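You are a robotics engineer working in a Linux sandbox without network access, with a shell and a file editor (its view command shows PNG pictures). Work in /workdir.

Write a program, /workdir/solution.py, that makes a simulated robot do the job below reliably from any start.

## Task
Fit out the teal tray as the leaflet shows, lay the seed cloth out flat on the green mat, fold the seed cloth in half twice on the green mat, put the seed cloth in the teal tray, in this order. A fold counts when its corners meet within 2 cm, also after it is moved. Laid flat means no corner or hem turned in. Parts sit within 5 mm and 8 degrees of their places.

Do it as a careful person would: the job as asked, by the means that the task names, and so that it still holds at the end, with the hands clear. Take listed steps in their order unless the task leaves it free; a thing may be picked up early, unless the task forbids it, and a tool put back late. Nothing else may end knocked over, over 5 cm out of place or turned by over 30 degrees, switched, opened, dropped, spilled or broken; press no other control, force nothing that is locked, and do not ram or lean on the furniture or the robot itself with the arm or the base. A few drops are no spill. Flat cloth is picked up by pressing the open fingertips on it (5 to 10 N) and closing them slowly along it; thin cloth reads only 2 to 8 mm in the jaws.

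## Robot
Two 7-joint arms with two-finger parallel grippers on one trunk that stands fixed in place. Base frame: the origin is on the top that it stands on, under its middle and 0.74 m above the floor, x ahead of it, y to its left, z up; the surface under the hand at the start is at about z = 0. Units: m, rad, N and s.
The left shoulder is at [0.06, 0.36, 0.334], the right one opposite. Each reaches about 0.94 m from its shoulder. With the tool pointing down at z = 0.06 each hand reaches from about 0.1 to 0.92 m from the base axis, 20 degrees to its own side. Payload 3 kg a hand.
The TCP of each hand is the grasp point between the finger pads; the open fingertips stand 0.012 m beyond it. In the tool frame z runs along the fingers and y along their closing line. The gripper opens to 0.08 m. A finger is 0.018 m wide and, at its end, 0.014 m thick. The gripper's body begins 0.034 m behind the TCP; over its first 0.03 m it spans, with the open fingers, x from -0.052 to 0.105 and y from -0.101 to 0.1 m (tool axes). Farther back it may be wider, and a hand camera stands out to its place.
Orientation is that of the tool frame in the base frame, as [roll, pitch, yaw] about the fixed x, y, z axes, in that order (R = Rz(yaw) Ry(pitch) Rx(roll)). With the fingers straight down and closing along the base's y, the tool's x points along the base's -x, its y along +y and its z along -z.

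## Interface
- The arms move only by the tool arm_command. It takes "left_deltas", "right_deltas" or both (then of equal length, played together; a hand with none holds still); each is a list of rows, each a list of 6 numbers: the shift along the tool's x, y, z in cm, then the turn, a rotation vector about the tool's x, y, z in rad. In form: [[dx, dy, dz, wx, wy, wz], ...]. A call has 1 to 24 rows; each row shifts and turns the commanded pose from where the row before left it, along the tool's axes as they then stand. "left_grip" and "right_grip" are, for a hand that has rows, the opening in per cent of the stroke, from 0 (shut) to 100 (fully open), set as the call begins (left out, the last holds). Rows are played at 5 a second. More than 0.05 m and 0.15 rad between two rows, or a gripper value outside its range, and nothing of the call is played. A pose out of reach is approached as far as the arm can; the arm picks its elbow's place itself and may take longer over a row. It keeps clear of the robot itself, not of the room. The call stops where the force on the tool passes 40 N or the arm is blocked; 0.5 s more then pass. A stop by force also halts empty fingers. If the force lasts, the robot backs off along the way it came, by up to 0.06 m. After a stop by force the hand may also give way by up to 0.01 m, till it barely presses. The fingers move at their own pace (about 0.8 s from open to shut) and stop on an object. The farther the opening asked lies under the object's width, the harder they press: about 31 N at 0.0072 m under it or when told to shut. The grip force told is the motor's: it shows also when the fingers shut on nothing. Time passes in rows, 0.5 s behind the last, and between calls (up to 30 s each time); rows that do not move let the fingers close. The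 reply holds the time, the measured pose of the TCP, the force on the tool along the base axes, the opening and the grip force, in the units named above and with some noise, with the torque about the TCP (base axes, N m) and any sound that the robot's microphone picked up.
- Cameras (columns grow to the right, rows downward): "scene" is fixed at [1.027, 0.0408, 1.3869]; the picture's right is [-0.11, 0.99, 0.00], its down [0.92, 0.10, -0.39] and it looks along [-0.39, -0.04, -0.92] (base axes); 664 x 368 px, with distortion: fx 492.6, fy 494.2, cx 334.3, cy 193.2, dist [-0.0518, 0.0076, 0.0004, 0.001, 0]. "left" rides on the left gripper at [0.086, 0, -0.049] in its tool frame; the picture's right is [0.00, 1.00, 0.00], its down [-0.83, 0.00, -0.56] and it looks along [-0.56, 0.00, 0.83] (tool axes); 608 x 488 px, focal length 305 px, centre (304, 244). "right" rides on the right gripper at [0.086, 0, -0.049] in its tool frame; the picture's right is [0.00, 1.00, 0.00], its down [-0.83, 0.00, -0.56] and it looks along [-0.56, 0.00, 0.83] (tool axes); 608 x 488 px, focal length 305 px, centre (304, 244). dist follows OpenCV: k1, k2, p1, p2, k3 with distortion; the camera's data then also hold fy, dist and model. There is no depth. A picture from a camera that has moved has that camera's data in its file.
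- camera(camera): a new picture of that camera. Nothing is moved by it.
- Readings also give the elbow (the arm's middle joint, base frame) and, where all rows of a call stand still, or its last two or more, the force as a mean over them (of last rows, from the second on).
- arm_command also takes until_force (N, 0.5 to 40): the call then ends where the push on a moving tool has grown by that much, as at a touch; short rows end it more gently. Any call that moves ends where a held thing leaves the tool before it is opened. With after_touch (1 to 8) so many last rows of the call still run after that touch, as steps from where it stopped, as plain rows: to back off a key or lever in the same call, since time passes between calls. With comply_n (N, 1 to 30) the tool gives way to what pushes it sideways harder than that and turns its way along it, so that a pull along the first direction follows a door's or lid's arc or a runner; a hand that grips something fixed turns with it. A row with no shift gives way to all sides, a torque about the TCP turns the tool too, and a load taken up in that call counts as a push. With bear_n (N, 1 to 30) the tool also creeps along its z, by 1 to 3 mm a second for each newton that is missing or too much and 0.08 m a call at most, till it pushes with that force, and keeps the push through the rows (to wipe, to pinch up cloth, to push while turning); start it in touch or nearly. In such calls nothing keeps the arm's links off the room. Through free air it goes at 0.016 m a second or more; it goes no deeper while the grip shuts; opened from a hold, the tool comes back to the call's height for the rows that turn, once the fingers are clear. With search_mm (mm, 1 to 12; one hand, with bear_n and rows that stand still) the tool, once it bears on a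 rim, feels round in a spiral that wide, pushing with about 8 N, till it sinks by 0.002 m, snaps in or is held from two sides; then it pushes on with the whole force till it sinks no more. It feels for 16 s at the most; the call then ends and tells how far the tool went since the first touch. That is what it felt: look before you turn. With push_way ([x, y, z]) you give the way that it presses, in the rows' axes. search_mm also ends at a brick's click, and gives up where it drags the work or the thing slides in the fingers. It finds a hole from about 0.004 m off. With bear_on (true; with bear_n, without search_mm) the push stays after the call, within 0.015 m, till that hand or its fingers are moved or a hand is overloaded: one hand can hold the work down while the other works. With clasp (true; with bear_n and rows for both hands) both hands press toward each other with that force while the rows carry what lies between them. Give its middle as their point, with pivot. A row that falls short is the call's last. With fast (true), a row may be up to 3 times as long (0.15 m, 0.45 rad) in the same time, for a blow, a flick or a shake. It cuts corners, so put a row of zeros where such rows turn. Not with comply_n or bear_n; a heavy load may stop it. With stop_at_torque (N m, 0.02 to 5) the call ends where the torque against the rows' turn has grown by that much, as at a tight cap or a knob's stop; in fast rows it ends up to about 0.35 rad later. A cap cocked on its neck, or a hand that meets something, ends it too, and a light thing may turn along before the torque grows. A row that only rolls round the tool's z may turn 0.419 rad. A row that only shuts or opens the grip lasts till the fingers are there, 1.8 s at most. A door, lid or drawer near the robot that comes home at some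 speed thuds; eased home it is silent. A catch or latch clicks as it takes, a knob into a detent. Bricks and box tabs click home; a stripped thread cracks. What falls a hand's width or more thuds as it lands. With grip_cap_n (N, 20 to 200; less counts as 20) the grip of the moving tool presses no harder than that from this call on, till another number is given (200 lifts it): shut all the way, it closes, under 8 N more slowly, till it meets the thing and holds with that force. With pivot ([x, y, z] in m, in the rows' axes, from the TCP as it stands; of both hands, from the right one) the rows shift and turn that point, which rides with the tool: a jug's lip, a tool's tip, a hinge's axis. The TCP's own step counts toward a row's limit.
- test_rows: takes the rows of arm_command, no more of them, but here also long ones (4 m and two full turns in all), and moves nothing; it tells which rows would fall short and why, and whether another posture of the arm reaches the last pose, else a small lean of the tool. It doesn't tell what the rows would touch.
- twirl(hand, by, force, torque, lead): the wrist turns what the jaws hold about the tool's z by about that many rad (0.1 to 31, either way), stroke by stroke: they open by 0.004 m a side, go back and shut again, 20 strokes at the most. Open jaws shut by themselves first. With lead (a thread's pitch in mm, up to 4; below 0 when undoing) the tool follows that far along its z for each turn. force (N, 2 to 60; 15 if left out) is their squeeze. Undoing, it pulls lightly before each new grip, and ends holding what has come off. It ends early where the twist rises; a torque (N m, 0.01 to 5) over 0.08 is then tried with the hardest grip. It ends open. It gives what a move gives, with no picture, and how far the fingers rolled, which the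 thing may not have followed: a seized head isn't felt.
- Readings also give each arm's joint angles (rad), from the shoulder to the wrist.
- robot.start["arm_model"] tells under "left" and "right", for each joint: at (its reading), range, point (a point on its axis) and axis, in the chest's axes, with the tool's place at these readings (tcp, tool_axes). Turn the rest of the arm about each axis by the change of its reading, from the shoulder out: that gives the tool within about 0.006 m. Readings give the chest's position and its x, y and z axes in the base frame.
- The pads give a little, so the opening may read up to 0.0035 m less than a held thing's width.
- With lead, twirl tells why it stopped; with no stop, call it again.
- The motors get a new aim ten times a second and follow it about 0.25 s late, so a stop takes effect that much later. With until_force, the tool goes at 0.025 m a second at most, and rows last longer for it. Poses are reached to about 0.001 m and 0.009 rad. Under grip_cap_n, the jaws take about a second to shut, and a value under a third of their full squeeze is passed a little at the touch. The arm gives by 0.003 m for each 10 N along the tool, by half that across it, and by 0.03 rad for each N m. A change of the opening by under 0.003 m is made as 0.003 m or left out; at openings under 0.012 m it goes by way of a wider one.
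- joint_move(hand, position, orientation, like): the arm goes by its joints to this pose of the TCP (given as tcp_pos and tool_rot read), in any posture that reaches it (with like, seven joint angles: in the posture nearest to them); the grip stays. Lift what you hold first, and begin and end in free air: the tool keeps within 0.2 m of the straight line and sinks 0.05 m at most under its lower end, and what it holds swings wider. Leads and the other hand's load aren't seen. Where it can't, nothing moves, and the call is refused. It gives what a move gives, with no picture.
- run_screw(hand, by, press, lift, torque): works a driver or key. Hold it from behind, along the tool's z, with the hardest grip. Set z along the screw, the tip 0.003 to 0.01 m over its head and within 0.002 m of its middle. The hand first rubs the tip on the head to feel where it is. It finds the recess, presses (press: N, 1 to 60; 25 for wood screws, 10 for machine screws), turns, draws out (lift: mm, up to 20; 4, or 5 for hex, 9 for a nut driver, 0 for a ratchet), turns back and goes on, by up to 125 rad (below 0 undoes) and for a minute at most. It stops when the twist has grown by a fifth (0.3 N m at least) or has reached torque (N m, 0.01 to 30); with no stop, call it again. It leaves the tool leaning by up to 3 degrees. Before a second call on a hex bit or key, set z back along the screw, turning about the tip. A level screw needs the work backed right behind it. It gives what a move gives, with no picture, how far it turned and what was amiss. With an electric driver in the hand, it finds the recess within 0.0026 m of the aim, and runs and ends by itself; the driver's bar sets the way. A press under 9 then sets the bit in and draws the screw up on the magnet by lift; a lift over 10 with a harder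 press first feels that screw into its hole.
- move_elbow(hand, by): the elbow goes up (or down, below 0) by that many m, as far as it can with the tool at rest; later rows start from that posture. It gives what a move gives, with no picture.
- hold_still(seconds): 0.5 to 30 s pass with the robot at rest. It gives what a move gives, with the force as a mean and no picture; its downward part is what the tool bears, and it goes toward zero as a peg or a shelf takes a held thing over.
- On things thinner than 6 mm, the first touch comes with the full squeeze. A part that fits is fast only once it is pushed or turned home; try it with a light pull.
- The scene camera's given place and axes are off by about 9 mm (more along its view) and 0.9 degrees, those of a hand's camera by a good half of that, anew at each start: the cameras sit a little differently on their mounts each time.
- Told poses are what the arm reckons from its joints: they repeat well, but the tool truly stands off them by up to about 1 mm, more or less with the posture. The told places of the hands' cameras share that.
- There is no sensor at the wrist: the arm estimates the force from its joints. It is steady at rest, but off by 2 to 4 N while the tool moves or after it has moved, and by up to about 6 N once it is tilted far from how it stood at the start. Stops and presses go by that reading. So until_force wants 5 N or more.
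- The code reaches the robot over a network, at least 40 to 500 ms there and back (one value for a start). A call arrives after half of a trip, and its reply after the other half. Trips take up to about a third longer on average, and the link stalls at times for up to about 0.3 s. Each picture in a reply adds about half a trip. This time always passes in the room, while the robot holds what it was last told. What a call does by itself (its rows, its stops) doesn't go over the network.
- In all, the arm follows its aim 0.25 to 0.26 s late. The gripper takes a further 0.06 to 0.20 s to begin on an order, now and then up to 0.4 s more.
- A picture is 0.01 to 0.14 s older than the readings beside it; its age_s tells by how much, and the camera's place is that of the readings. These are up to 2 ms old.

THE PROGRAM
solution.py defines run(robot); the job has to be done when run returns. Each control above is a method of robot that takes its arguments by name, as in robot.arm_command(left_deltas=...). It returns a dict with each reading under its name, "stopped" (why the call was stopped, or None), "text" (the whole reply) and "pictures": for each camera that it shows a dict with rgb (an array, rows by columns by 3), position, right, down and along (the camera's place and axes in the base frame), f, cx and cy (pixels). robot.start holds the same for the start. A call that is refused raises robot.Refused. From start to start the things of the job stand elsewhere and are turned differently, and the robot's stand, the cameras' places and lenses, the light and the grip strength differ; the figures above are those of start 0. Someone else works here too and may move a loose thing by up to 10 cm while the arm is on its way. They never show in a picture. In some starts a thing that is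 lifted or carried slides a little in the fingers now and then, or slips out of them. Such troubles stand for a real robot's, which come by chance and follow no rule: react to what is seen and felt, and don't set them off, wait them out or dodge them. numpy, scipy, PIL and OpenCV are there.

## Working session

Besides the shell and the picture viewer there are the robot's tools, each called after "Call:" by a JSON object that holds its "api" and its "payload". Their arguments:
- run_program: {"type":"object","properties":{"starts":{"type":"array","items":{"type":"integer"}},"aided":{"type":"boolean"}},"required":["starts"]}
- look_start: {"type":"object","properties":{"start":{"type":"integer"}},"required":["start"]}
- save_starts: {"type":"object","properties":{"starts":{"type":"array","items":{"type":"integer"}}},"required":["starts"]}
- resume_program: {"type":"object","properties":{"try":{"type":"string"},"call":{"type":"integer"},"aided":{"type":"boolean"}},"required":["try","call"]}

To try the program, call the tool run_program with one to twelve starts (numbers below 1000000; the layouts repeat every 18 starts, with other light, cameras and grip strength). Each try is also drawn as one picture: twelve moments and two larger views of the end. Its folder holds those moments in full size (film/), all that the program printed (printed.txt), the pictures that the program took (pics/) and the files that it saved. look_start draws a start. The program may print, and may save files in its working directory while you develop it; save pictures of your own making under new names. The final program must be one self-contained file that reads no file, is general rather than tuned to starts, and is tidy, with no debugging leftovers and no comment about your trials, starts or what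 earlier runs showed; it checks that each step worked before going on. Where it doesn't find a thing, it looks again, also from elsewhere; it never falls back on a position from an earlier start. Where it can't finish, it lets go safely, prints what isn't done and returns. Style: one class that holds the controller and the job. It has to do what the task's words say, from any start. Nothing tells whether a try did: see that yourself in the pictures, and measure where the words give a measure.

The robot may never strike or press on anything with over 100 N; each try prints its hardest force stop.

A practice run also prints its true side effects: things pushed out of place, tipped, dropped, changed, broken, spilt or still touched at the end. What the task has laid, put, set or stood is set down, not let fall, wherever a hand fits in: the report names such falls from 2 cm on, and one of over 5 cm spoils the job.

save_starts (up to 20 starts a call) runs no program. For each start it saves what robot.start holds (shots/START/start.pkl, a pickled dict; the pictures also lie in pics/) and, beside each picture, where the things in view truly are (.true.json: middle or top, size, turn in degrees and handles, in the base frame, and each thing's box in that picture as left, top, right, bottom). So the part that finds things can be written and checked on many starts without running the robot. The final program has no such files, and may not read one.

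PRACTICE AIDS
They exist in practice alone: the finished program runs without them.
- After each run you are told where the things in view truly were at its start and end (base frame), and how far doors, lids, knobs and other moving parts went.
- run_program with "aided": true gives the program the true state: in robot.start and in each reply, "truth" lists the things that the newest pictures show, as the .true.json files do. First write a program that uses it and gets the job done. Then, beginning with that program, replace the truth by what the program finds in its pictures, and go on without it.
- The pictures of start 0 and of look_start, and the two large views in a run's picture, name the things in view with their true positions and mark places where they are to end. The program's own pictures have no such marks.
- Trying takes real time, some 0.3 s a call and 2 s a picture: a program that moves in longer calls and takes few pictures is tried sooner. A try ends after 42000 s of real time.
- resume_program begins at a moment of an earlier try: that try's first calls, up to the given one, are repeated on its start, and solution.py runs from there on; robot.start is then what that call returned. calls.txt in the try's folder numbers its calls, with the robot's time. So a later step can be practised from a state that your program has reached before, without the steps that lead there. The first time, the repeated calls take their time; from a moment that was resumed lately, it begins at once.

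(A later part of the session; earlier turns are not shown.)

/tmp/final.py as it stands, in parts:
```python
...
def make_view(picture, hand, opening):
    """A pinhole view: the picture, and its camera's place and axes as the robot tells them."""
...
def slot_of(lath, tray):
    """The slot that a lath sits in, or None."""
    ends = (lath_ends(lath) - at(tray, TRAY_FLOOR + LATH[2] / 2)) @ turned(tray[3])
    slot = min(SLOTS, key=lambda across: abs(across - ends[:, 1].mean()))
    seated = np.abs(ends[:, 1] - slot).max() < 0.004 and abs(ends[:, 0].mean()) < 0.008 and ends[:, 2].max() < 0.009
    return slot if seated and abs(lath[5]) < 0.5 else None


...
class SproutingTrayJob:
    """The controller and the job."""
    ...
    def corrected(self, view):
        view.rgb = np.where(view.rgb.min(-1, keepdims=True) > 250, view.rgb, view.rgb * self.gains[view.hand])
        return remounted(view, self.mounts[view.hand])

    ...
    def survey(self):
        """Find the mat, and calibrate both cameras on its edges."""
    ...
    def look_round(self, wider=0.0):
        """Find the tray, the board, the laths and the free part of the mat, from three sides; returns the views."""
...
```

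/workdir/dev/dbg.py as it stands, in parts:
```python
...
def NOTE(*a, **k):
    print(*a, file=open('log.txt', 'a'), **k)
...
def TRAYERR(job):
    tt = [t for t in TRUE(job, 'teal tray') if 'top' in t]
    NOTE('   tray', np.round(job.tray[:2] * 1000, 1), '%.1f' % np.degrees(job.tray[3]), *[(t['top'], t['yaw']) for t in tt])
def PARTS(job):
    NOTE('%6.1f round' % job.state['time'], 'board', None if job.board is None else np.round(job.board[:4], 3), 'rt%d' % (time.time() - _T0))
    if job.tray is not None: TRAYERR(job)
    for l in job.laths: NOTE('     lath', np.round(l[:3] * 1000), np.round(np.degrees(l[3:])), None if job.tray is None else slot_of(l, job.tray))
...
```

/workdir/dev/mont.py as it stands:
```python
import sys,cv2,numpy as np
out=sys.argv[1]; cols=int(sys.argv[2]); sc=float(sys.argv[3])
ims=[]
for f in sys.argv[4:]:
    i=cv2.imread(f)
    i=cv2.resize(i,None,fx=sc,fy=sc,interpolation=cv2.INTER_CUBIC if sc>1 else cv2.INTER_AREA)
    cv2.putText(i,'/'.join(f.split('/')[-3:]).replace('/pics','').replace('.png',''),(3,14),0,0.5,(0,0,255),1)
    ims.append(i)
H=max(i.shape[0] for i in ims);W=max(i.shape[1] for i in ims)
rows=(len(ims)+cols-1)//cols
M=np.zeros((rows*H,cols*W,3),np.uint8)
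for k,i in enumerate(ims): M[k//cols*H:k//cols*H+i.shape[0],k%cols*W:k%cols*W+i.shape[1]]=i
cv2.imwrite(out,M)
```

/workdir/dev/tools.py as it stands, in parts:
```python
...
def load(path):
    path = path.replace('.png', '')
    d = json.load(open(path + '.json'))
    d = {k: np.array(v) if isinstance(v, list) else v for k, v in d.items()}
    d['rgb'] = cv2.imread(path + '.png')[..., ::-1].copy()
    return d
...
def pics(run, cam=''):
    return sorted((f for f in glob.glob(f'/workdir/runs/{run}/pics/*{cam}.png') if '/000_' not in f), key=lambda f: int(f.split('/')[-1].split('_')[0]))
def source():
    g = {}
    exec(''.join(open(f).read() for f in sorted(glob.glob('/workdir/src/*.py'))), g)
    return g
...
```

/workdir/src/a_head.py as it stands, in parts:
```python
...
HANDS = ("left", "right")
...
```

```bash
cd /workdir && cat src/c_parts_vision.py | sed -n 1,260p
```

```text
# ---------------------------------------------------------------- the tray and its parts
# A thing's place is [x, y, z, yaw, pitch, roll] of its middle; a label's is that of its plate.

FIXED = 1e-5


def tealness(view):
    red, blue = chroma(view.rgb, 0.8)
    return hide_fingers(view, ramp(red - blue, 0.15, 0.6))


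def yellowness(view):
    red, blue = chroma(view.rgb, 0.8)
    return hide_fingers(view, np.clip(blue, 0.15, 0.6) * ramp(red, 0.1, 0.02))


def brownness(view):
    red, blue = chroma(view.rgb, 0.8)
    return hide_fingers(view, ramp(blue - red, 0.2, 0.36))


def whiteness(view):
    logs = np.log(cv2.GaussianBlur(view.rgb, (0, 0), 0.7) + 4)
    return cv2.morphologyEx(2 * logs.min(-1) - logs.max(-1), cv2.MORPH_CLOSE, np.ones((9, 9)))


def mean_map(views, images, grid, z):
    """What the views show, on average, on a level plane."""
    maps = np.array([sample(image, project(view, at(grid, z)), np.nan) for view, image in zip(views, images)])
    return (np.nansum(maps, 0) / np.maximum(np.isfinite(maps).sum(0), 1)).astype(np.float32)


def covered(cells, yaw, size, pitch):
    return ramp(size[:2] / 2 - np.abs(cells @ turned(yaw)[:2, :2]), -pitch / 2, pitch / 2).prod(-1).astype(np.float32)


def find_box(maps, grid, size, degrees):
    """The rectangle that holds most in one of some level maps ({z: map}): its mean there, and its place."""
    pitch = grid[1, 0, 0] - grid[0, 0, 0]
    reach = np.ceil(np.hypot(*size[:2]) / 2 / pitch) * pitch
    cells = table_grid((-reach, -reach), (reach + pitch / 2,) * 2, pitch)
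    found = []
    for yaw in np.radians(np.arange(-degrees, degrees, 3)):
        kernel = covered(cells, yaw, size, pitch)
        for z, level in maps.items():
            scores = cv2.filter2D(level, -1, kernel / kernel.sum(), borderType=cv2.BORDER_CONSTANT)
            found.append((scores.max(), pose(grid.reshape(-1, 2)[scores.argmax()], z, yaw)))
    return max(found, key=lambda option: option[0])


def box_edges(eye, size, inset=0.003, middle=(0.0, 0.0, 0.0), tops_only=False):
    """Points, tangents and outward ways along the edges that make a box's outline, in its thing's axes."""
    parts = [np.zeros((3, 0, 3))]
    for i, a, b in product(range(3), (-1, 1), (-1, 1)):
        along, first, second = np.roll(np.eye(3), -i, 0) * [[1], [a], [b]]
        shows = [(eye - middle) @ normal > size @ np.abs(normal) / 2 for normal in (first, second)]
        if shows[0] != shows[1] and size[i] > 2 * inset and (not tops_only or (first + second)[2] > 0):
            steps = np.linspace(-1, 1, int(np.clip(size[i] / 0.004, 6, 30)))[:, None] * (size[i] / 2 - inset)
            parts.append(np.broadcast_arrays(middle + steps * along + (first + second) * size / 2, along, first + second))
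    return np.concatenate(parts, 1)


def fit_thing(edges_from, views, images, guess, slack, reaches, least):
    """The place at which a thing's outline fits the pictures, and the share of it that fits."""
    place = guess = np.array(guess, float)
    for reach in reaches:
        edges = [edges_from((view.place - place[:3]) @ turned(*place[3:])) for view in views]

        def model(trial):
            axes = turned(*trial[3:]).T
            return [(view, points @ axes + trial[:3], *(ways @ axes)) for view, (points, *ways) in zip(views, edges)]

        place, share = fit_edges(model, place, guess, slack, images, reach, least)
    return place, share


def fit_tray(views, guess):
    return fit_thing(lambda eye: box_edges(eye, TRAY, 0.02, tops_only=True), views, [tealness(view) for view in views],
                     guess, [0.01, 0.01, FIXED, 0.05, FIXED, FIXED], (14, 6, 3, 2), 0.15)


def fit_lath(views, images, guess, slack, reaches=(10, 5, 3, 2), size=LATH):
    return fit_thing(lambda eye: box_edges(eye, size), views, images, guess, slack, reaches, 0.05)


def label_edges(eye, sunk):
    """The outline of the label, of whose pointed stake so much is out of sight."""
    edges = np.concatenate([box_edges(eye, PLATE), box_edges(eye, STAKE, 0.002, (0.0, 0.0, STAKE[2] / 2 - PLATE_HEIGHT))], 1)
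    aside, up = np.abs(edges[0, :, 1]), edges[0, :, 2] + PLATE_HEIGHT
    joint = (np.abs(up - STAKE[2]) < 0.001) & (aside < STAKE[1] / 2 + 0.001)
    edges[0, up < 0.001, 1] *= 0.3
    return edges[:, ~joint & (np.abs(up - 0.004) > 0.003) & (up > sunk - 0.001)]


def fit_label(view, guess, slack, sunk):
    return fit_thing(lambda eye: label_edges(eye, sunk), [view], [whiteness(view)], guess, slack, (14, 7, 4, 2), 0.15)


def fit_fallen_label(views, images, guess, slack):
    """Fit a label that lies on one face; its own x then points from the stake to the plate."""
    lying = turned(0.0, np.pi / 2)
    return fit_thing(lambda eye: label_edges(eye @ lying, 0.0) @ lying.T, views, images, guess, slack, (8, 4, 2), 0.06)


def locate_tray(views, grid):
    """The tray's place, or None. Laths and cloth may lie in it, and count neither for nor against it."""
    votes = [np.where((yellowness(view) > 0.3) | pale_mask(view.rgb, 240), np.nan, 2 * ramp(tealness(view), 0.2, 0.5) - 1)
             for view in views]
    score, guess = find_box({TRAY[2] / 2: mean_map(views, votes, grid, 0.025)}, grid, TRAY, 45)
    place, share = fit_tray(views, guess)
    return place if score > -0.45 and share > 0.4 else None


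def locate_pocket(view, tray):
    """The middle of the pocket's dark slot, or None if it is not about where the tray has it."""
    cells = table_grid((-0.0065, -0.0125), (0.0065, 0.0125), 0.00025)
    spots = tray[:2] + (POCKET + cells) @ turned(tray[3])[:2, :2].T
    green = sample(np.ascontiguousarray(view.rgb[..., 1]), project(view, at(spots, POCKET_THROAT)))
    light = cv2.blur(green, (57, 11))[5:-5, 28:-28]
    if light.min() > 0.6 * np.median(green):
        return None
    return spots[5:-5, 28:-28].reshape(-1, 2)[light.argmin()]


def locate_held_label(view, held):
    """The label's place in the fingers, down which it may have slid since it was last seen there."""
    fits = [fit_label(view, pose(held, z, *held[3:]), [0.002, 0.001, 0.003, 0.05, 0.1, 0.02], 0.0) for z in (-0.004, -0.011, -0.018, -0.024)]
    place, share = max(fits, key=lambda fit: fit[1])
    NOTE('   in hand', np.round(place * 1000, 1).tolist(), np.round([f[1] for f in fits], 2))
    return place if share > 0.7 else held


def locate_board(views, grid):
    """The place of the board that the parts come on, or None."""
    images = [brownness(view) for view in views]
    score, guess = find_box({BOARD[2] / 2: mean_map(views, images, grid, BOARD[2])}, grid, BOARD, 90)
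    place, _ = fit_thing(lambda eye: box_edges(eye, BOARD, 0.01), views, images, guess,
                         [0.005, 0.005, FIXED, 0.03, FIXED, FIXED], (8, 3), 0.2)
    return place if score > 0.5 else None


def locate_laths(views, grid, allowed, seats):
    """The places of up to four laths, the clearest first; seats are places where they may well be."""
    images = [yellowness(view) for view in views]
    maps = {z: allowed * mean_map(views, [ramp(image, 0.3, 0.45) for image in images], grid, z) for z in (0.008, 0.022, 0.036)}
    laths = []
    for _ in range(4):
        score, guess = find_box(maps, grid, LATH, 90)
        if score < 0.22:
            break
        fits = [fit_lath(views, images, seat, [0.003, 0.003, 0.002, 0.02, 0.02, 0.1], (5, 3, 2))
                for seat in seats if np.linalg.norm((seat - guess)[:2]) < 0.02]
        if not fits or fits[0][1] < 0.5:
            fits += [fit_lath(views, images, [*guess[:5], roll], [0.01, 0.01, 0.008, 0.05, 0.06, 0.3])
                     for roll in (0.0, -0.7, 0.7, np.pi / 2)]
        place, share = max(fits, key=lambda fit: fit[1] - 0.06 * abs(np.sin(fit[0][5])))
        if share > 0.3:
            place[2] = max(place[2] + 0.001, np.abs(turned(*place[3:])[2, 1:]) @ LATH[1:] / 2)
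            laths.append(np.append(place[:5], wrap(place[5], np.pi)))
        left = 1 - covered(grid - guess[:2], guess[3], LATH + 0.022, 0.004)
        maps = {z: level * left for z, level in maps.items()}
    return laths


def edge_ways(level, least):
    """Which way a map grows brighter in each cell; as long for a faint edge as for a strong one."""
    slopes = np.nan_to_num(np.gradient(level))
    return (slopes / np.maximum(np.hypot(*slopes), least)).astype(np.float32)


def locate_fallen_label(views, grid):
    """The place of a label that lies on the table or on one of its things, found by its outline, or None."""
    pitch = grid[1, 0, 0] - grid[0, 0, 0]
    cells = table_grid((-0.072, -0.072), (0.072 + pitch / 2,) * 2, pitch)
    images = [hide_fingers(view, whiteness(view)) for view in views]
    maps = {}
    for z in (0.002, 0.006, 0.01, 0.014, 0.018, 0.024, 0.03):
        levels = [sample(image, project(view, at(grid, z)), np.nan) for view, image in zip(views, images)]
        maps[z] = sum(edge_ways(level, 0.05) for level in levels) / np.maximum(np.isfinite(levels).sum(0, np.float32), 2)
    found = []
    for yaw in np.radians(np.arange(-180, 180, 5)):
        shape = (covered(cells, yaw, PLATE[::-1], pitch)
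                 + covered(cells + (PLATE_HEIGHT - STAKE[2] / 2) * way(yaw), yaw, STAKE[::-1], pitch))
        kernels = np.array(np.gradient(shape)) / np.hypot(*np.gradient(shape)).sum()
        for z, ways in maps.items():
            scores = sum(cv2.filter2D(level, -1, kernel, borderType=cv2.BORDER_CONSTANT) for level, kernel in zip(ways, kernels))
            found.append((scores.max(), pose(grid.reshape(-1, 2)[scores.argmax()], z, yaw)))
    guesses = []
    for _, guess in sorted(found, key=lambda option: -option[0]):
        if all(np.linalg.norm((guess - other)[:2]) > 0.02 or abs(wrap(guess[3] - other[3])) > 0.5 for other in guesses):
            guesses.append(guess)
    fits = [fit_fallen_label(views, images, [*guess[:4], *tilts], [0.005, 0.005, 0.005, 0.1, 0.15, 0.1])
            for guess in guesses[:5] for tilts in ((0.0, 0.0), (0.4, 0.0), (-0.4, 0.0), (0.0, 0.4), (0.0, -0.4))]
    place, share = max(fits, key=lambda fit: fit[1] - 0.1 * np.abs(fit[0][4:]).sum())
    NOTE('   fallen', np.round(np.reshape([f[1] for f in fits], (-1, 5)).max(1), 2), np.round(place * 1000).tolist())
    return place if share > 0.55 else None


def lath_ends(lath):
    return lath[:3] + np.outer([-1, 1], turned(*lath[3:])[:, 0]) * LATH[0] / 2


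def slot_of(lath, tray):
    """The slot that a lath sits in, or None."""
    ends = (lath_ends(lath) - at(tray, TRAY_FLOOR + LATH[2] / 2)) @ turned(tray[3])
    slot = min(SLOTS, key=lambda across: abs(across - ends[:, 1].mean()))
    seated = np.abs(ends[:, 1] - slot).max() < 0.004 and abs(ends[:, 0].mean()) < 0.008 and ends[:, 2].max() < 0.009
    return slot if seated and abs(lath[5]) < 0.5 else None
```

```bash
cd /workdir && cat dev/build.sh dev/mk.sh dev/final.py; sed -n 1,200p dev/dbg.py | cut -c1-260; cat dev/r_parts.py; cat dev/t_parts.py | head -40
```

```text
#!/bin/bash
# build.sh runner [show.pkl]
cd /workdir; cat src/*.py dev/dbg.py > solution.py
if [ -n "$2" ]; then python3 - "$2" >> solution.py <<'P'
import sys,pickle,base64
d=pickle.load(open(sys.argv[1],'rb')); d.pop('edge',None)
print('_STATE = %r'%base64.b64encode(pickle.dumps(d)))
P
fi
cat dev/$1.py >> solution.py; python3 -m py_compile solution.py; date
#!/bin/bash
# mk.sh state.pkl 'statement'
cd /workdir; (cat dev/g2.py; printf '\ndef run(robot):\n    job = RESUME(robot)\n    try:\n        %s\n    except Trouble as e:\n        NOTE("TROUBLE", e)\n' "$2") > dev/a1.py; dev/build.sh a1 $1
"""Build the tidy solution.py from src/ (or to the path given)."""
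import ast, glob, sys, re
src = ''.join(open(f).read() for f in sorted(glob.glob('/workdir/src/*.py')))
DEBUG = {'LOG', 'NOTE', 'SHOW', 'SNAP', 'CN', 'HEMV', 'FULL', 'PARTS', 'TRAYERR', 'TRUE', 'KEEP'}
tree = ast.parse(src); drop, keep = set(), set()
for node in ast.walk(tree):
    if isinstance(node, ast.stmt) and not hasattr(node, 'body'):
        dbg = isinstance(node, ast.Expr) and isinstance(node.value, ast.Call) and getattr(node.value.func, 'id', '') in DEBUG
        dbg = dbg or (isinstance(node, ast.Assign) and getattr(node.targets[0], 'attr', '').startswith('_'))
        (drop if dbg else keep).update(range(node.lineno, node.end_lineno + 1))
assert not drop & keep, [src.split('\n')[k - 1] for k in drop & keep]
out = '\n'.join(l.rstrip() for k, l in enumerate(src.split('\n'), 1) if k not in drop)
out = re.sub(r'\n{4,}', '\n\n\n', out); out = re.sub(r'\n{3,}(?=    )', '\n\n', out).rstrip('\n') + '\n'
tree = ast.parse(out)
names = [n.id for n in ast.walk(tree) if isinstance(n, ast.Name) and isinstance(n.ctx, ast.Load)] + [n.attr for n in ast.walk(tree) if isinstance(n, ast.Attribute) and isinstance(n.ctx, ast.Load)]
import builtins
defined = set(dir(builtins))
for n in ast.walk(tree):
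    if isinstance(n, (ast.FunctionDef, ast.ClassDef)):
        defined.add(n.name)
        if n.name not in names and n.name not in ('run', '__init__'): print('unused def', n.name)
    if isinstance(n, ast.alias):
        defined.add(n.asname or n.name)
        if (n.asname or n.name) not in names: print('unused import', n.name)
    if isinstance(n, ast.FunctionDef):
        loads = {m.id for m in ast.walk(n) if isinstance(m, ast.Name) and isinstance(m.ctx, ast.Load)}
        stores = {m.id for m in ast.walk(n) if isinstance(m, ast.Name) and isinstance(m.ctx, ast.Store)} | {a.arg for a in n.args.args}
        if stores - loads - {'_'}: print('unused local', n.name, stores - loads - {'_'})
for n in tree.body:
    if isinstance(n, ast.Assign):
        defined.add(n.targets[0].id)
        if n.targets[0].id not in names: print('unused const', n.targets[0].id)
tops = [n for n in tree.body if isinstance(n, ast.FunctionDef)] + [m for n in tree.body if isinstance(n, ast.ClassDef) for m in n.body if isinstance(m, ast.FunctionDef)]
for n in tops:
    local = {m.id for m in ast.walk(n) if isinstance(m, ast.Name) and isinstance(m.ctx, ast.Store)} | {m.arg for m in ast.walk(n) if isinstance(m, ast.arg)} | {m.name for m in ast.walk(n) if isinstance(m, (ast.FunctionDef, ast.ExceptHandler))}
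    bad = {m.id for m in ast.walk(n) if isinstance(m, ast.Name) and isinstance(m.ctx, ast.Load)} - local - defined
    if bad: print('UNDEFINED', n.name, bad)
attrs = {m.attr for m in ast.walk(tree) if isinstance(m, ast.Attribute) and getattr(m.value, 'id', '') == 'self'}
stored = {m.attr for m in ast.walk(tree) if isinstance(m, ast.Attribute) and isinstance(m.ctx, ast.Store)}
if attrs - stored - defined: print('UNDEFINED attr', attrs - stored - defined)
open(sys.argv[1] if len(sys.argv) > 1 else '/workdir/solution.py', 'w').write(out)
print(out.count('\n'), 'lines; longest', max(map(len, out.split('\n'))))

import pickle, time
_T0 = time.time()
_N = [0]
def LOG(tag, job, hands=HANDS):
    s = job.state
    print('%6.1f %-9s' % (s['time'], tag), *['%s %s F%s w%.1f g%.0f |' % (h[0], np.round(np.array(s[h + '_tcp_pos']) * 1000).astype(int), np.round(job.force(h)).astype(int), job.width(h) * 1000, s[h + '_grasp_force']) for h in hands], (s['stopped'] or '')[:110
FRESH_STARTS = 2
def NOTE(*a, **k):
    print(*a, file=open('log.txt', 'a'), **k)
_move = SproutingTrayJob.move
def move(self, paths, **k):
    goal = {h: np.atleast_2d(p)[-1].copy() for h, p in paths.items()}
    r = _move(self, paths, **k)
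    for h in paths:
        if self.state[h + '_elbow'][0] < -0.035: NOTE('ELBOW', h, self.state[h + '_elbow'], np.round(goal[h], 2))
    if r and 'limit' in r: NOTE('FORCE', k, self.state['text'][:900].replace('\n', ' | '))
    for h in paths:
        off = np.linalg.norm((self.measured(h) - goal[h])[:3])
        if (r or off > 0.008) and 'until_force' not in k and 'bear_n' not in k:
            NOTE('%6.1f SHORT' % self.state['time'], h, np.round(goal[h], 3), 'off %.0f' % (off * 1000), np.round(self.state[h + '_joint angles'], 2), self.state[h + '_elbow'], (r or '')[:150], '||', ' '.join(l for l in self.state['text'].split('\n') if not l.
    return r
SproutingTrayJob.move = move
_unw = SproutingTrayJob.unwind
def unwind(self):
    e = {h: np.array(self.state[h + '_joint angles']) for h in HANDS}
    _unw(self)
    for h in HANDS:
        if abs(e[h][2]) > 0.55: NOTE('   unwind', h, np.round(e[h], 2), np.round(self.state[h + '_joint angles'], 2), np.round(1000 * (self.measured(h) - self.aim[h])))
SproutingTrayJob.unwind = unwind
_look = SproutingTrayJob.look
def look(self, hand):
    cam = self.robot.camera
    class R:
        def camera(_, camera):
            r = cam(camera=camera); self._truth = r.get('truth'); return r
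    robot, self.robot = self.robot, R()
    try: v = _look(self, hand)
    finally: self.robot = robot
    self._views = getattr(self, '_views', [])[-3:] + [v]
    return v
SproutingTrayJob.look = look
def TRUE(job, name='seed cloth'):
    return [t for t in (getattr(job, '_truth', None) or []) if t['name'] == name]
def SHOW(job, edge, poses={}, text='', dy=0):
    _N[0] += 1
    lo = job.mat[:2] - [0.23, 0.25 - dy]
    grid = table_grid(lo, job.mat[:2] + [0.23, 0.25 + dy], 0.001)
    a, b = [sample(v.rgb, project(v, at(grid, 0.002))) for v in job._views[-2:]]
    im = np.clip(np.where(grid[..., 1:] > job.mat[1], a, b), 0, 255).astype(np.uint8)
    px = lambda p: (int(round((p[1] - lo[1]) * 1000)), int(round((p[0] - lo[0]) * 1000)))
    if edge is not None:
        for p in edge[::2]: cv2.circle(im, px(p), 0, (0, 0, 255), -1)
        for t in cloth_tips(edge):
            cv2.putText(im, '%d %.1f' % (t.angle, t.corner), px(t.point), 0, 0.4, (0, 0, 160), 1)
        text += ' area %.2f' % (area_of(edge) / CLOTH ** 2)
        sh = shape_of(edge); NOTE('   shape', np.round(sh.lengths * 1000), np.round(sh.angles), np.round([1000 * d for d, _ in sh.dents]))
    for h, p in poses.items():
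        d = tool_axes(p)[:2, 1] * 0.022
        cv2.line(im, px(p[:2] - d), px(p[:2] + d), (255, 0, 0) if h == 'left' else (255, 0, 255), 2)
        cv2.line(im, px(p[:2]), px(p[:2] + tool_axes(p)[:2, 0] * 0.05), (255, 0, 0) if h == 'left' else (255, 0, 255), 1)
    tr = TRUE(job)
    for t in tr:
        for k, c in enumerate(t['own_corners']): cv2.circle(im, px(c), 4, (255, 120, 0), 2)
        text += ' open %.2f' % t['lies_open']
        c = np.array(t['own_corners'])
        NOTE('   corners', np.round(c * 1000).astype(int).tolist(), 'sides', np.round(np.linalg.norm(c - np.roll(c, 1, 0), axis=1) * 1000), t['lies_open'], t['top_z'])
    cv2.putText(im, '%d %s' % (_N[0], text), (3, 452), 0, 0.7, (255, 255, 0), 2)
    cv2.imwrite('show_%02d.png' % _N[0], im[..., ::-1])
    pickle.dump(dict(edge=edge, truth=tr, mat=job.mat, leaflet=job.leaflet, gains=job.gains, mounts=job.mounts, tray=job.tray, board=job.board, laths=job.laths, label=job.label, poses=poses, aim=job.aim), open('show_%02d.pkl' % _N[0], 'wb'))
    NOTE('show', _N[0], text)
def RESUME(robot):
    import base64
    d = pickle.loads(base64.b64decode(_STATE))
    job = SproutingTrayJob.__new__(SproutingTrayJob)
    st = robot.hold_still(seconds=0.5)
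    job.__init__(SimpleNamespace(start=st)); job.robot = robot
    for k in ('mat', 'leaflet', 'gains', 'mounts', 'tray', 'aim', 'board', 'laths', 'label'):
        if k in d: setattr(job, k, d[k])
    job.aim = {h: job.measured(h) for h in HANDS}
    job._truth = d['truth']
    if job.tray is not None and len(job.tray) == 3: job.tray = pose(job.tray, 0.0155, job.tray[2])
    return job
_S = [0]
def SNAP(job, tag, cams=HANDS):
    _S[0] += 1
    ims = []
    for c in cams:
        r = job.robot.camera(camera=c)
        if r.get('truth'): job._truth = r['truth']
        im = np.array(r['pictures'][c]['rgb'])
        im = im[130:450, 104:504] if c != 'scene' else cv2.resize(im, (577, 320))
        ims.append(im)
    im = np.ascontiguousarray(np.hstack(ims)[..., ::-1])
    cv2.putText(im, '%d %s' % (_S[0], tag), (3, 310), 0, 0.6, (0, 0, 255), 2)
    cv2.imwrite('snap_%02d.png' % _S[0], im)
    for t in TRUE(job): NOTE('   snap', _S[0], tag, np.round(np.array(t['own_corners']) * 1000).astype(int).tolist(), t['lies_open'], t['top_z'])
def CORNERS(job):
    return np.array(TRUE(job)[0]['own_corners'])[:, :2]
def TRUE_TRAY(job):
    for st in (job._truth or []), (job.robot.start.get('truth') or []):
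        for t in st:
            if t['name'] == 'teal tray' and 'centre' in t:
                yaw = np.radians(t['yaw'] - 90); job.tray = pose(np.array(t['centre'][:2]) + 0.007 * way(yaw), 0.0155, yaw); return
def TRAYERR(job):
    tt = [t for t in TRUE(job, 'teal tray') if 'top' in t]
    NOTE('   tray', np.round(job.tray[:2] * 1000, 1), '%.1f' % np.degrees(job.tray[3]), *[(t['top'], t['yaw']) for t in tt])
def PARTS(job):
    NOTE('%6.1f round' % job.state['time'], 'board', None if job.board is None else np.round(job.board[:4], 3), 'rt%d' % (time.time() - _T0))
    if job.tray is not None: TRAYERR(job)
    for l in job.laths: NOTE('     lath', np.round(l[:3] * 1000), np.round(np.degrees(l[3:])), None if job.tray is None else slot_of(l, job.tray))
def CN(job, tag, ahead=0.0, look=True):
    if look: job.look('left')
    for t in TRUE(job):
        c = np.array(t['own_corners']); d = np.linalg.norm(c[:, None] - c, axis=-1)[np.triu_indices(4, 1)]
        NOTE('   CN', tag, str(np.round(c * 1000).astype(int).tolist()).replace(' ', ''), 'pairs %.0f %.0f all %.0f' % (*np.sort(d)[:2] * 1000, d.max() * 1000), t['top_z'])
_C = [0]
def CORNERVIEW(job, hand, edge, z):
    _C[0] += 1
    c = four_corners(edge); corner = c[np.argmax(c @ way(-np.pi / 4))]
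    t = hem_of(c, 0.0).facing; P = corner + 0.028 * way(t + 0.75 * np.pi)
    job.move({OTHER[hand]: job.rest_pose(OTHER[hand])})
    views = []
    for p in (pose(P, z + 0.07, t + (np.pi if hand == 'right' else -np.pi)), camera_pose(P, z + 0.14, t + (np.pi if hand == 'right' else -np.pi), -0.59), pose(P, z + 0.07, min(t, 0.1 if hand == 'left' else 1) + np.pi / 2)):
        job.move({hand: [pose(job.aim[hand], 0.2, *job.aim[hand][3:]), pose(p, 0.2, *p[3:]), p]}, rest=1)
        views.append(job.look(hand))
    job.move({hand: pose(job.aim[hand], 0.2, 0.0)})
    for v in views: v.rgb = v.rgb.astype(np.float16)
    pickle.dump(dict(views=[vars(v) for v in views], edge=edge, z=z, truth=TRUE(job), corner=corner, t=t), open('corner_%02d.pkl' % _C[0], 'wb'))
    cv2.imwrite('corner_%02d.png' % _C[0], np.clip(np.hstack([v.rgb[100:420, 124:484] for v in views]), 0, 255).astype(np.uint8)[..., ::-1])
def FULL(job, tag, c):
    _S[0] += 1
    r = job.robot.camera(camera=c); job._truth = r.get('truth') or job._truth
    im = np.ascontiguousarray(np.array(r['pictures'][c]['rgb'])[::-1, ::-1, ::-1])
    cv2.putText(im, '%d %s' % (_S[0], tag), (3, 470), 0, 0.8, (0, 0, 255), 2)
    cv2.imwrite('snap_%02d.png' % _S[0], im); CN(job, tag, 0, False)

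def HEMV(job, tag, c='right'):
    _S[0] += 1
    r = job.robot.camera(camera=c); job._truth = r.get('truth') or job._truth
    im = cv2.resize(np.ascontiguousarray(np.array(r['pictures'][c]['rgb'])[::-1, ::-1, ::-1][30:335, 114:494]), (608, 488))
    cv2.putText(im, '%d %s w%.1f' % (_S[0], tag, 1000 * job.width(c)), (3, 470), 0, 1.0, (0, 0, 255), 2)
    cv2.imwrite('snap_%02d.png' % _S[0], im); CN(job, tag, 0, False)

def run(robot):
    job = SproutingTrayJob(robot)
    job.survey()
    try:
        job.fit_laths()
        NOTE('LATHS DONE')
        job.fit_label()
    except Trouble as e:
        print(e); NOTE('TROUBLE', e)
    job.travel('left', camera_pose(job.tray[:2] + [0.13, 0], 0.3, -2.9, -0.1)); job.look('left')
    for t in job._truth or []:
        if 'label' in t['name']: NOTE(t)
import sys,time; sys.path.insert(0,'/workdir/dev')
from tools import *
g=source(); globals().update({k:v for k,v in g.items() if not k.startswith('__')})
def T(d,name): return [t for t in d['truth'] if t['name']==name and 'centre' in t]
for n in map(int,sys.argv[1:]):
    d=views(n); m=d['mat']; V=d['views']
    grid=table_grid((0.2,m[1]-0.64),(0.78,m[1]+0.56),0.004)
    t0=time.time()
    tt=[t for t in d['truth'] if t['name']=='teal tray' and 'top' in t][0]
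    out=[]
    for ks in ((4,),(0,2,4),(2,),(0,)):
        p=locate_tray([V[k] for k in ks],grid)
        out.append(None if p is None else np.round([*(p[:2]-tt['top'][:2])*1000,np.degrees(p[3])+90-tt['yaw']],1).tolist())
    R=[V[k] for k in (1,3,5)]
    b=locate_board(R,grid); tb=T(d,'parts board')[0]
    print(n,'tray',out,'board',np.round([*(b[:2]-tb['centre'][:2])*1000,np.degrees(b[3])+90-tb['yaw']],1))
    L=T(d,'bamboo lath')
    for p,share,score in locate_laths(R,grid,grid[...,1]<m[1]):
        t=min(L,key=lambda t:np.linalg.norm(p[:3]-t['centre']))
        e=(p[:3]-t['centre'])@turned(p[3])*1000
        print('    ',np.round(e,1),'yaw %.1f'%np.degrees(wrap(p[3]-np.radians(t['yaw']-90),np.pi)),'pitch %.0f roll %.0f true %d'%(*np.degrees(p[4:]),t['tilt']),'share %.2f score %.2f'%(share,score))
    print('   t %.1f'%(time.time()-t0))
```

```bash
cd /workdir && sed -n 1,60p src/b_vision.py; cat dev/tools.py | head -40; for s in 112 116; do echo == $s; ls runs/140_start$s/pics | grep png | sed 's/.png//;s/_left/L/;s/_right/R/' | tr '\n' ' '; done
```

```text
# ---------------------------------------------------------------- pictures

def make_view(picture, hand, opening):
    """A pinhole view: the picture, and its camera's place and axes as the robot tells them."""
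    rgb = np.asarray(picture["rgb"], np.float32)
    f, cx, cy = picture["f"], picture["cx"], picture["cy"]
    if picture.get("dist") is not None:
        lens = np.array([[f, 0, cx], [0, picture.get("fy", f), cy], [0, 0, 1.0]])
        ideal = np.array([[f, 0, cx], [0, f, cy], [0, 0, 1.0]])
        rgb = cv2.undistort(rgb, lens, np.asarray(picture["dist"], float), None, ideal)
    axes = Rotation.from_matrix(np.column_stack([picture[k] for k in ("right", "down", "along")]))
    return SimpleNamespace(hand=hand, opening=opening, rgb=rgb, place=np.asarray(picture["position"], float),
                           axes=axes.as_matrix(), f=f, centre=np.array([cx, cy], float))


def remounted(view, offset):
    """The view with its camera shifted and turned in its own axes."""
    return SimpleNamespace(**{**vars(view), "place": view.place + view.axes @ offset[:3],
                              "axes": view.axes @ Rotation.from_rotvec(offset[3:]).as_matrix()})


def seen_from_hand(view, p):
    """The view in the upright axes of a hand at a pose."""
    axes = tool_axes(p) @ FLIP
    return SimpleNamespace(**{**vars(view), "place": (view.place - p[:3]) @ axes, "axes": axes.T @ view.axes})


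def project(view, points):
    local = (np.asarray(points, float) - view.place) @ view.axes
    return view.centre + view.f * local[..., :2] / np.maximum(local[..., 2:], 1e-4)


def sample(image, pixels, fill=0.0):
    pixels = np.clip(pixels, -1e4, 1e4).astype(np.float32)
    return cv2.remap(image, pixels[..., 0], pixels[..., 1], cv2.INTER_LINEAR,
                     borderMode=cv2.BORDER_CONSTANT, borderValue=(fill,) * 4)


def chroma(rgb, blur=1.0):
    """log(G/R) and log(G/B): colour without brightness."""
    logs = np.log(cv2.GaussianBlur(rgb, (0, 0), blur) + 4.0)
    return logs[..., 1] - logs[..., 0], logs[..., 1] - logs[..., 2]


def mat_mask(rgb):
    red, blue = chroma(rgb, 1.5)
    return (red > 0.1) & (red + blue > 0.25) & (red - blue < 0.46)


def finger_mask(view):
    """The part of a hand's picture where its own fingers can be."""
    v, u = np.indices(view.rgb.shape[:2])
    below = (v - view.centre[1]) / view.f
    rise = ramp(below, 0.3, 0.8)
    aside = np.abs(u - view.centre[0]) / view.f * (0.095 - 0.045 * rise) - view.opening / 2
    return (below > 0.22) & (aside > -0.017) & (aside < 0.022 + 0.008 * rise)


def table_grid(low, high, pitch):
    """The places of the cells of a map of the table."""
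import json, cv2, numpy as np, glob, pickle
def load(path):
    path = path.replace('.png', '')
    d = json.load(open(path + '.json'))
    d = {k: np.array(v) if isinstance(v, list) else v for k, v in d.items()}
    d['rgb'] = cv2.imread(path + '.png')[..., ::-1].copy()
    return d
def truth(i):
    out = []; seen = set()
    for c in ['scene', 'right', 'left']:
        for t in json.load(open(f'/workdir/shots/{i%18}/pics/000_{c}.true.json'))['things']:
            t.pop('box', None); k = json.dumps(t)
            if k not in seen: seen.add(k); out.append(t)
    return out
def mat_y(i):
    return {0:.005,1:.005,2:.055,3:.005,4:.055,5:-.095,6:.005,7:-.095,8:.005,9:.005,10:.055,11:.055,12:-.095,13:.005,14:.005,15:.005,16:.005,17:.055}[i%18]
def tile(ims, cols):
    H=max(i.shape[0] for i in ims);W=max(i.shape[1] for i in ims)
    rows=(len(ims)+cols-1)//cols
    M=np.zeros((rows*H,cols*W,3),np.uint8)
    for k,i in enumerate(ims):
        if i.ndim==2: i=np.dstack([i]*3)
        M[k//cols*H:k//cols*H+i.shape[0],k%cols*W:k%cols*W+i.shape[1]]=i
    return M
def save(name, rgb): cv2.imwrite(name, np.ascontiguousarray(rgb[..., ::-1]) if rgb.ndim==3 else rgb)
def pics(run, cam=''):
    return sorted((f for f in glob.glob(f'/workdir/runs/{run}/pics/*{cam}.png') if '/000_' not in f), key=lambda f: int(f.split('/')[-1].split('_')[0]))
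def source():
    g = {}
    exec(''.join(open(f).read() for f in sorted(glob.glob('/workdir/src/*.py'))), g)
    return g
def views(n, run='029'):
    d = pickle.load(open(f'/workdir/runs/{run}_start{n}/views.pkl', 'rb'))
    for v in d['views']: v.rgb = v.rgb.astype(np.float32)
    return d
class Run:
    """Calibrated views of a run's pictures."""
    def __init__(s, run, g):
        s.g, s.run = g, run
        V = [g['make_view'](load(f), 'left' if 'left' in f else 'right', 0.08) for f in pics(run)[:6]]
== 112
000L 000R 000_scene 002L 003R 006L 007R 009L 010R 013L 014R 016L 017R 020L 021R 028L 039L 040R 043L 044R 046L 047R 055R 078L 088L 091L 093L 102L 104R 106L 107R 111L 112R 117R 137L 146L 148L 151L 159L 161R 163L 164R 166L 167R 176R 185L 186R 189L 190R 192L 193R 198R 208L 209R 212L 213R 215L 216R 221R 230L 231R 234L 235R 237L 238R 240L 241R 244L 245R 247L 248R 253R == 116
000L 000R 000_scene 002L 003R 006L 007R 009L 010R 013L 014R 016L 017R 020L 021R 027R 048L 061L 062R 064L 065R 068L 069R 075R 097L 110L 112L 114L 124L 125R 127L 128R 130L 131R 138R 159L 170L 173L 175L 184L 185R 187L 188R 190L 191R 196L 213L 221L 223L 226L 234L 235R 237L 238R 241L 242R 246R 256L 257R 259L 260R 262L 263R 268R 286L 296L 297R 299L 300R 302L 303R 308L 317L 318R 322L 323R 325L 326R 331L 341L 342R 344L 345R 347L 348R 354R 
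```

```bash
cd /workdir && sed -n 36,60p dev/tools.py; cat > dev/t_rounds.py <<'E'
"""replay look_round on the saved pictures of a run"""
import sys; sys.path.insert(0,'/workdir/dev')
from tools import *
g=source(); g.update(NOTE=lambda *a,**k:None,PARTS=lambda *a:None,LOG=lambda *a:None,TRAYERR=lambda *a:None)
globals().update({k:v for k,v in g.items() if not k.startswith('__')})
def job_of(run):
    fs=pics(run)
    mk=lambda f:make_view(load(f),'left' if 'left' in f.split('/')[-1] else 'right',0.08)
    job=SproutingTrayJob.__new__(SproutingTrayJob)
    job.gains={h:np.ones(3,np.float32) for h in HANDS}; job.mounts={h:np.zeros(6) for h in HANDS}
    job.mat=job.leaflet=job.tray=job.board=job.label=job.clearance=None; job.laths=[]; job.misses=[]
    job.queue=[]
    job.move=job.unwind=job.rise=lambda *a,**k:None
    job.look=lambda hand:job.corrected(mk(job.queue.pop(0)))
    job.queue=fs[:6]; job.survey()
    return job,fs[6:]
def rounds(fs):
    k=0
    while k<len(fs):
        names=[f.split('_')[-1][0] for f in fs[k:k+6]]
        z=[load(f)['position'][0] for f in fs[k:k+6]] if names==list('lrlrlr') else None
        if z and abs(z[0]-0.41)<0.01 and abs(z[4]-0.66)<0.02: yield fs[k:k+6]; k+=6
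        else: yield fs[k:k+1]; k+=1
if __name__=='__main__':
  for run in sys.argv[1:]:
    job,fs=job_of(run); print(run,job.mat.round(3))
    for r in rounds(fs):
        if len(r)==1: print('    single',r[0].split('/')[-1],load(r[0])['position'].round(3)); continue
        job.queue=list(r); job.look_round()
        print('round',r[0].split('/')[-1])
        for l in job.laths: print('     lath',np.round(l[:3]*1000),np.round(np.degrees(l[3:])),None if job.tray is None else slot_of(l,job.tray))
E
python3 dev/t_rounds.py 140_start112 140_start116; P=runs/140_start112/pics; python3 dev/mont.py /tmp/a.png 4 0.7 $P/028_left.png $P/055_right.png $P/117_right.png $P/176_right.png $P/198_right.png $P/221_right.png $P/253_right.png $P/017_right.png; P=runs/140_start116/pics; python3 dev/mont.py /tmp/b.png 4 0.7 $P/027_right.png $P/048_left.png $P/246_right.png $P/268_right.png $P/286_left.png $P/308_left.png $P/331_left.png $P/354_right.png
```

```text
class Run:
    """Calibrated views of a run's pictures."""
    def __init__(s, run, g):
        s.g, s.run = g, run
        V = [g['make_view'](load(f), 'left' if 'left' in f else 'right', 0.08) for f in pics(run)[:6]]
        s.gains, s.mounts, s.mat, _ = g['calibrate'](V, g['locate_mat'](V[:2]))
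    def view(s, name, opening=0.08):
        f = name if '/' in name else f'/workdir/runs/{s.run}/pics/{name}.png'
        g = s.g; hand = 'left' if 'left' in f else 'right'
        v = g['make_view'](load(f), hand, opening)
        M = np.array([[0, 1, 0], [-0.829, 0, -0.559], [-0.559, 0, 0.829]]).T
        A = v.axes @ M.T; tcp = v.place - A @ g['CAMERA_MOUNT']
        pitch, roll, yaw = g['Rotation'].from_matrix(A @ g['FLIP']).as_euler('yxz')
        v.rgb = np.where(v.rgb.min(-1, keepdims=True) > 250, v.rgb, v.rgb * s.gains[hand])
        v = g['remounted'](v, s.mounts[hand]); v.tcp = g['pose'](tcp, tcp[2], yaw, -pitch, roll)
        return v
def overlay(g, v, pts, scale=3, box=None):
    px = g['project'](v, pts); lo = np.maximum(px.min(0) - 25, 0).astype(int); hi = (px.max(0) + 25).astype(int)
    im = cv2.resize(np.clip(v.rgb, 0, 255).astype(np.uint8)[lo[1]:hi[1], lo[0]:hi[0]], None, fx=scale, fy=scale, interpolation=cv2.INTER_CUBIC)
    for p in px: cv2.circle(im, tuple(np.round((p - lo + 0.5) * scale - 0.5).astype(int).tolist()), 1, (255, 0, 0), -1)
    return im
140_start112 [ 0.51   0.055 -0.     0.379]
round 013_left.png
     lath [ 560. -231.   21.] [0. 0. 2.] None
     lath [ 355. -231.    8.] [-85.  -0. -11.] None
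     lath [ 560. -284.   22.] [-0.  0. 10.] None
     lath [ 577. -146.   14.] [-0.  0. 89.] None
    single 028_left.png [ 0.434 -0.231  0.178]
round 039_left.png
     lath [ 558. -255.   23.] [ 2. -1. -1.] None
     lath [ 575. -146.   15.] [-0. -0. 88.] None
     lath [ 355. -231.   11.] [-85.  -1.  31.] None
     lath [ 560. -290.   22.] [  4.   0. -14.] None
    single 055_right.png [ 0.492 -0.144  0.174]
    single 078_left.png [0.659 0.226 0.164]
    single 088_left.png [0.467 0.369 0.269]
    single 091_left.png [0.48  0.17  0.269]
    single 093_left.png [0.396 0.442 0.13 ]
round 102_left.png
     lath [522. 451.   8.] [ 3. -0. -1.] 0.078
     lath [ 558. -255.   21.] [ 1. -0.  1.] None
     lath [ 355. -231.    8.] [-86.  -0. -11.] None
     lath [ 561. -291.   20.] [ 4.  0. 35.] None
    single 117_right.png [ 0.349 -0.226  0.165]
    single 137_left.png [0.645 0.196 0.162]
    single 146_left.png [0.468 0.37  0.268]
    single 148_left.png [0.48  0.17  0.268]
    single 151_left.png [0.398 0.391 0.128]
round 159_left.png
     lath [522. 450.  10.] [  3.  -0. -10.] 0.078
     lath [ 559. -255.   21.] [ 1.  0. -1.] None
     lath [526. 399.   9.] [  4.  -0. -12.] 0.026
     lath [ 561. -290.   21.] [ 3.  1. -6.] None
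    single 176_right.png [ 0.387 -0.3    0.192]
round 185_left.png
     lath [523. 451.   9.] [4. 0. 2.] 0.078
     lath [527. 399.   9.] [ 4.  0. -5.] 0.026
     lath [ 558. -255.   23.] [ 2. -1. -0.] None
     lath [ 560. -290.   22.] [  4.   0. -15.] None
    single 198_right.png [ 0.472 -0.256  0.189]
round 208_left.png
     lath [523. 451.   9.] [ 4.  0. 15.] 0.078
     lath [527. 399.   9.] [ 4. -0.  9.] 0.026
     lath [ 558. -256.   16.] [ 2. -0. 37.] None
     lath [ 560. -290.   21.] [  4.  -0. -12.] None
    single 221_right.png [ 0.476 -0.296  0.185]
round 230_left.png
     lath [522. 450.  10.] [  3.  -0. -11.] 0.078
     lath [ 558. -255.   21.] [ 1. -0. -0.] None
     lath [526. 399.   9.] [  4.  -0. -12.] 0.026
     lath [ 560. -290.   21.] [ 4.  0. -5.] None
round 240_left.png
     lath [523. 451.   8.] [4. 0. 1.] 0.078
     lath [527. 398.  10.] [ 4.  1. -3.] 0.026
     lath [ 557. -255.   23.] [ 2. -2. -1.] None
     lath [ 560. -290.   22.] [  4.   0. -14.] None
    single 253_right.png [ 0.561 -0.254  0.188]
140_start116 [ 0.51   0.004 -0.002  0.38 ]
round 013_left.png
     lath [ 542. -291.   22.] [ 4.  0. -4.] None
     lath [ 546. -345.   22.] [ 4.  0. -3.] None
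     lath [ 597. -207.   11.] [  5.   2. -19.] None
     lath [ 580. -467.   16.] [58. -6. 21.] None
    single 027_right.png [ 0.458 -0.296  0.18 ]
    single 048_left.png [0.66  0.16  0.164]
round 061_left.png
     lath [ 596. -207.   12.] [ 5. -0.  0.] None
     lath [ 547. -346.   22.] [  4.   1. -16.] None
     lath [687.  80.   9.] [88.  0. 16.] None
     lath [ 580. -467.   16.] [58. -6. 20.] None
    single 075_right.png [ 0.498 -0.215  0.171]
    single 097_left.png [ 0.429 -0.1    0.164]
    single 110_left.png [0.478 0.335 0.27 ]
    single 112_left.png [0.456 0.136 0.27 ]
    single 114_left.png [0.418 0.42  0.138]
round 124_left.png
     lath [ 546. -345.   22.] [ 4.  0. -3.] None
     lath [546. 407.  11.] [ -6.   0. -14.] 0.078
     lath [ 579. -467.   16.] [58. -7. -8.] None
     lath [687.  80.   9.] [ 88.   1. -16.] None
    single 138_right.png [ 0.462 -0.351  0.181]
    single 159_left.png [ 0.428 -0.1    0.164]
    single 170_left.png [0.478 0.335 0.27 ]
    single 173_left.png [0.458 0.137 0.27 ]
    single 175_left.png [0.415 0.368 0.134]
round 184_left.png
     lath [540. 356.   9.] [-6. -1. -2.] 0.026
     lath [544. 408.   8.] [-6.  0.  4.] 0.078
     lath [ 581. -468.   15.] [58. -6. 21.] None
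     lath [687.  80.   9.] [ 88.   1. -16.] None
    single 196_left.png [0.689 0.166 0.167]
    single 213_left.png [0.598 0.085 0.163]
    single 221_left.png [0.476 0.336 0.269]
    single 223_left.png [0.455 0.137 0.269]
    single 226_left.png [0.406 0.318 0.13 ]
round 234_left.png
     lath [539. 356.  10.] [-6. -1. -1.] 0.026
     lath [546. 407.  11.] [ -6.   0. -13.] 0.078
     lath [536. 304.   9.] [ -6.   1. -10.] -0.026
     lath [ 580. -468.   15.] [58. -6. 21.] None
    single 246_right.png [ 0.533 -0.543  0.164]
round 256_left.png
     lath [546. 408.   8.] [-6.  0. 11.] 0.078
     lath [539. 356.  10.] [-6. -1.  6.] 0.026
     lath [535. 304.  11.] [ -6.   0. -13.] -0.026
     lath [ 600. -473.   10.] [46. -3. 21.] None
    single 268_right.png [ 0.538 -0.535  0.164]
    single 286_left.png [0.659 0.16  0.163]
round 296_left.png
     lath [535. 304.  11.] [-6.  0. -8.] -0.026
     lath [545. 408.  10.] [ -6.   0. -14.] 0.078
     lath [541. 356.   8.] [-6.  0.  6.] 0.026
     lath [653.  39.   9.] [-89.   0. -15.] None
    single 308_left.png [0.65  0.126 0.167]
round 317_left.png
     lath [539. 356.  10.] [-6. -1. -1.] 0.026
     lath [546. 408.  11.] [ -6.   0. -22.] 0.078
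     lath [536. 304.   9.] [ -6.   1. -10.] -0.026
     lath [ 502. -101.    8.] [-9. -0.  6.] None
    single 331_left.png [ 0.377 -0.081  0.166]
round 341_left.png
     lath [545. 408.   9.] [-6.  0. 11.] 0.078
     lath [ 500. -112.   11.] [-6. -0. 24.] None
     lath [541. 356.   9.] [-6.  0.  6.] 0.026
     lath [535. 304.  11.] [ -6.   0. -14.] -0.026
    single 354_right.png [ 0.416 -0.104  0.169]
```

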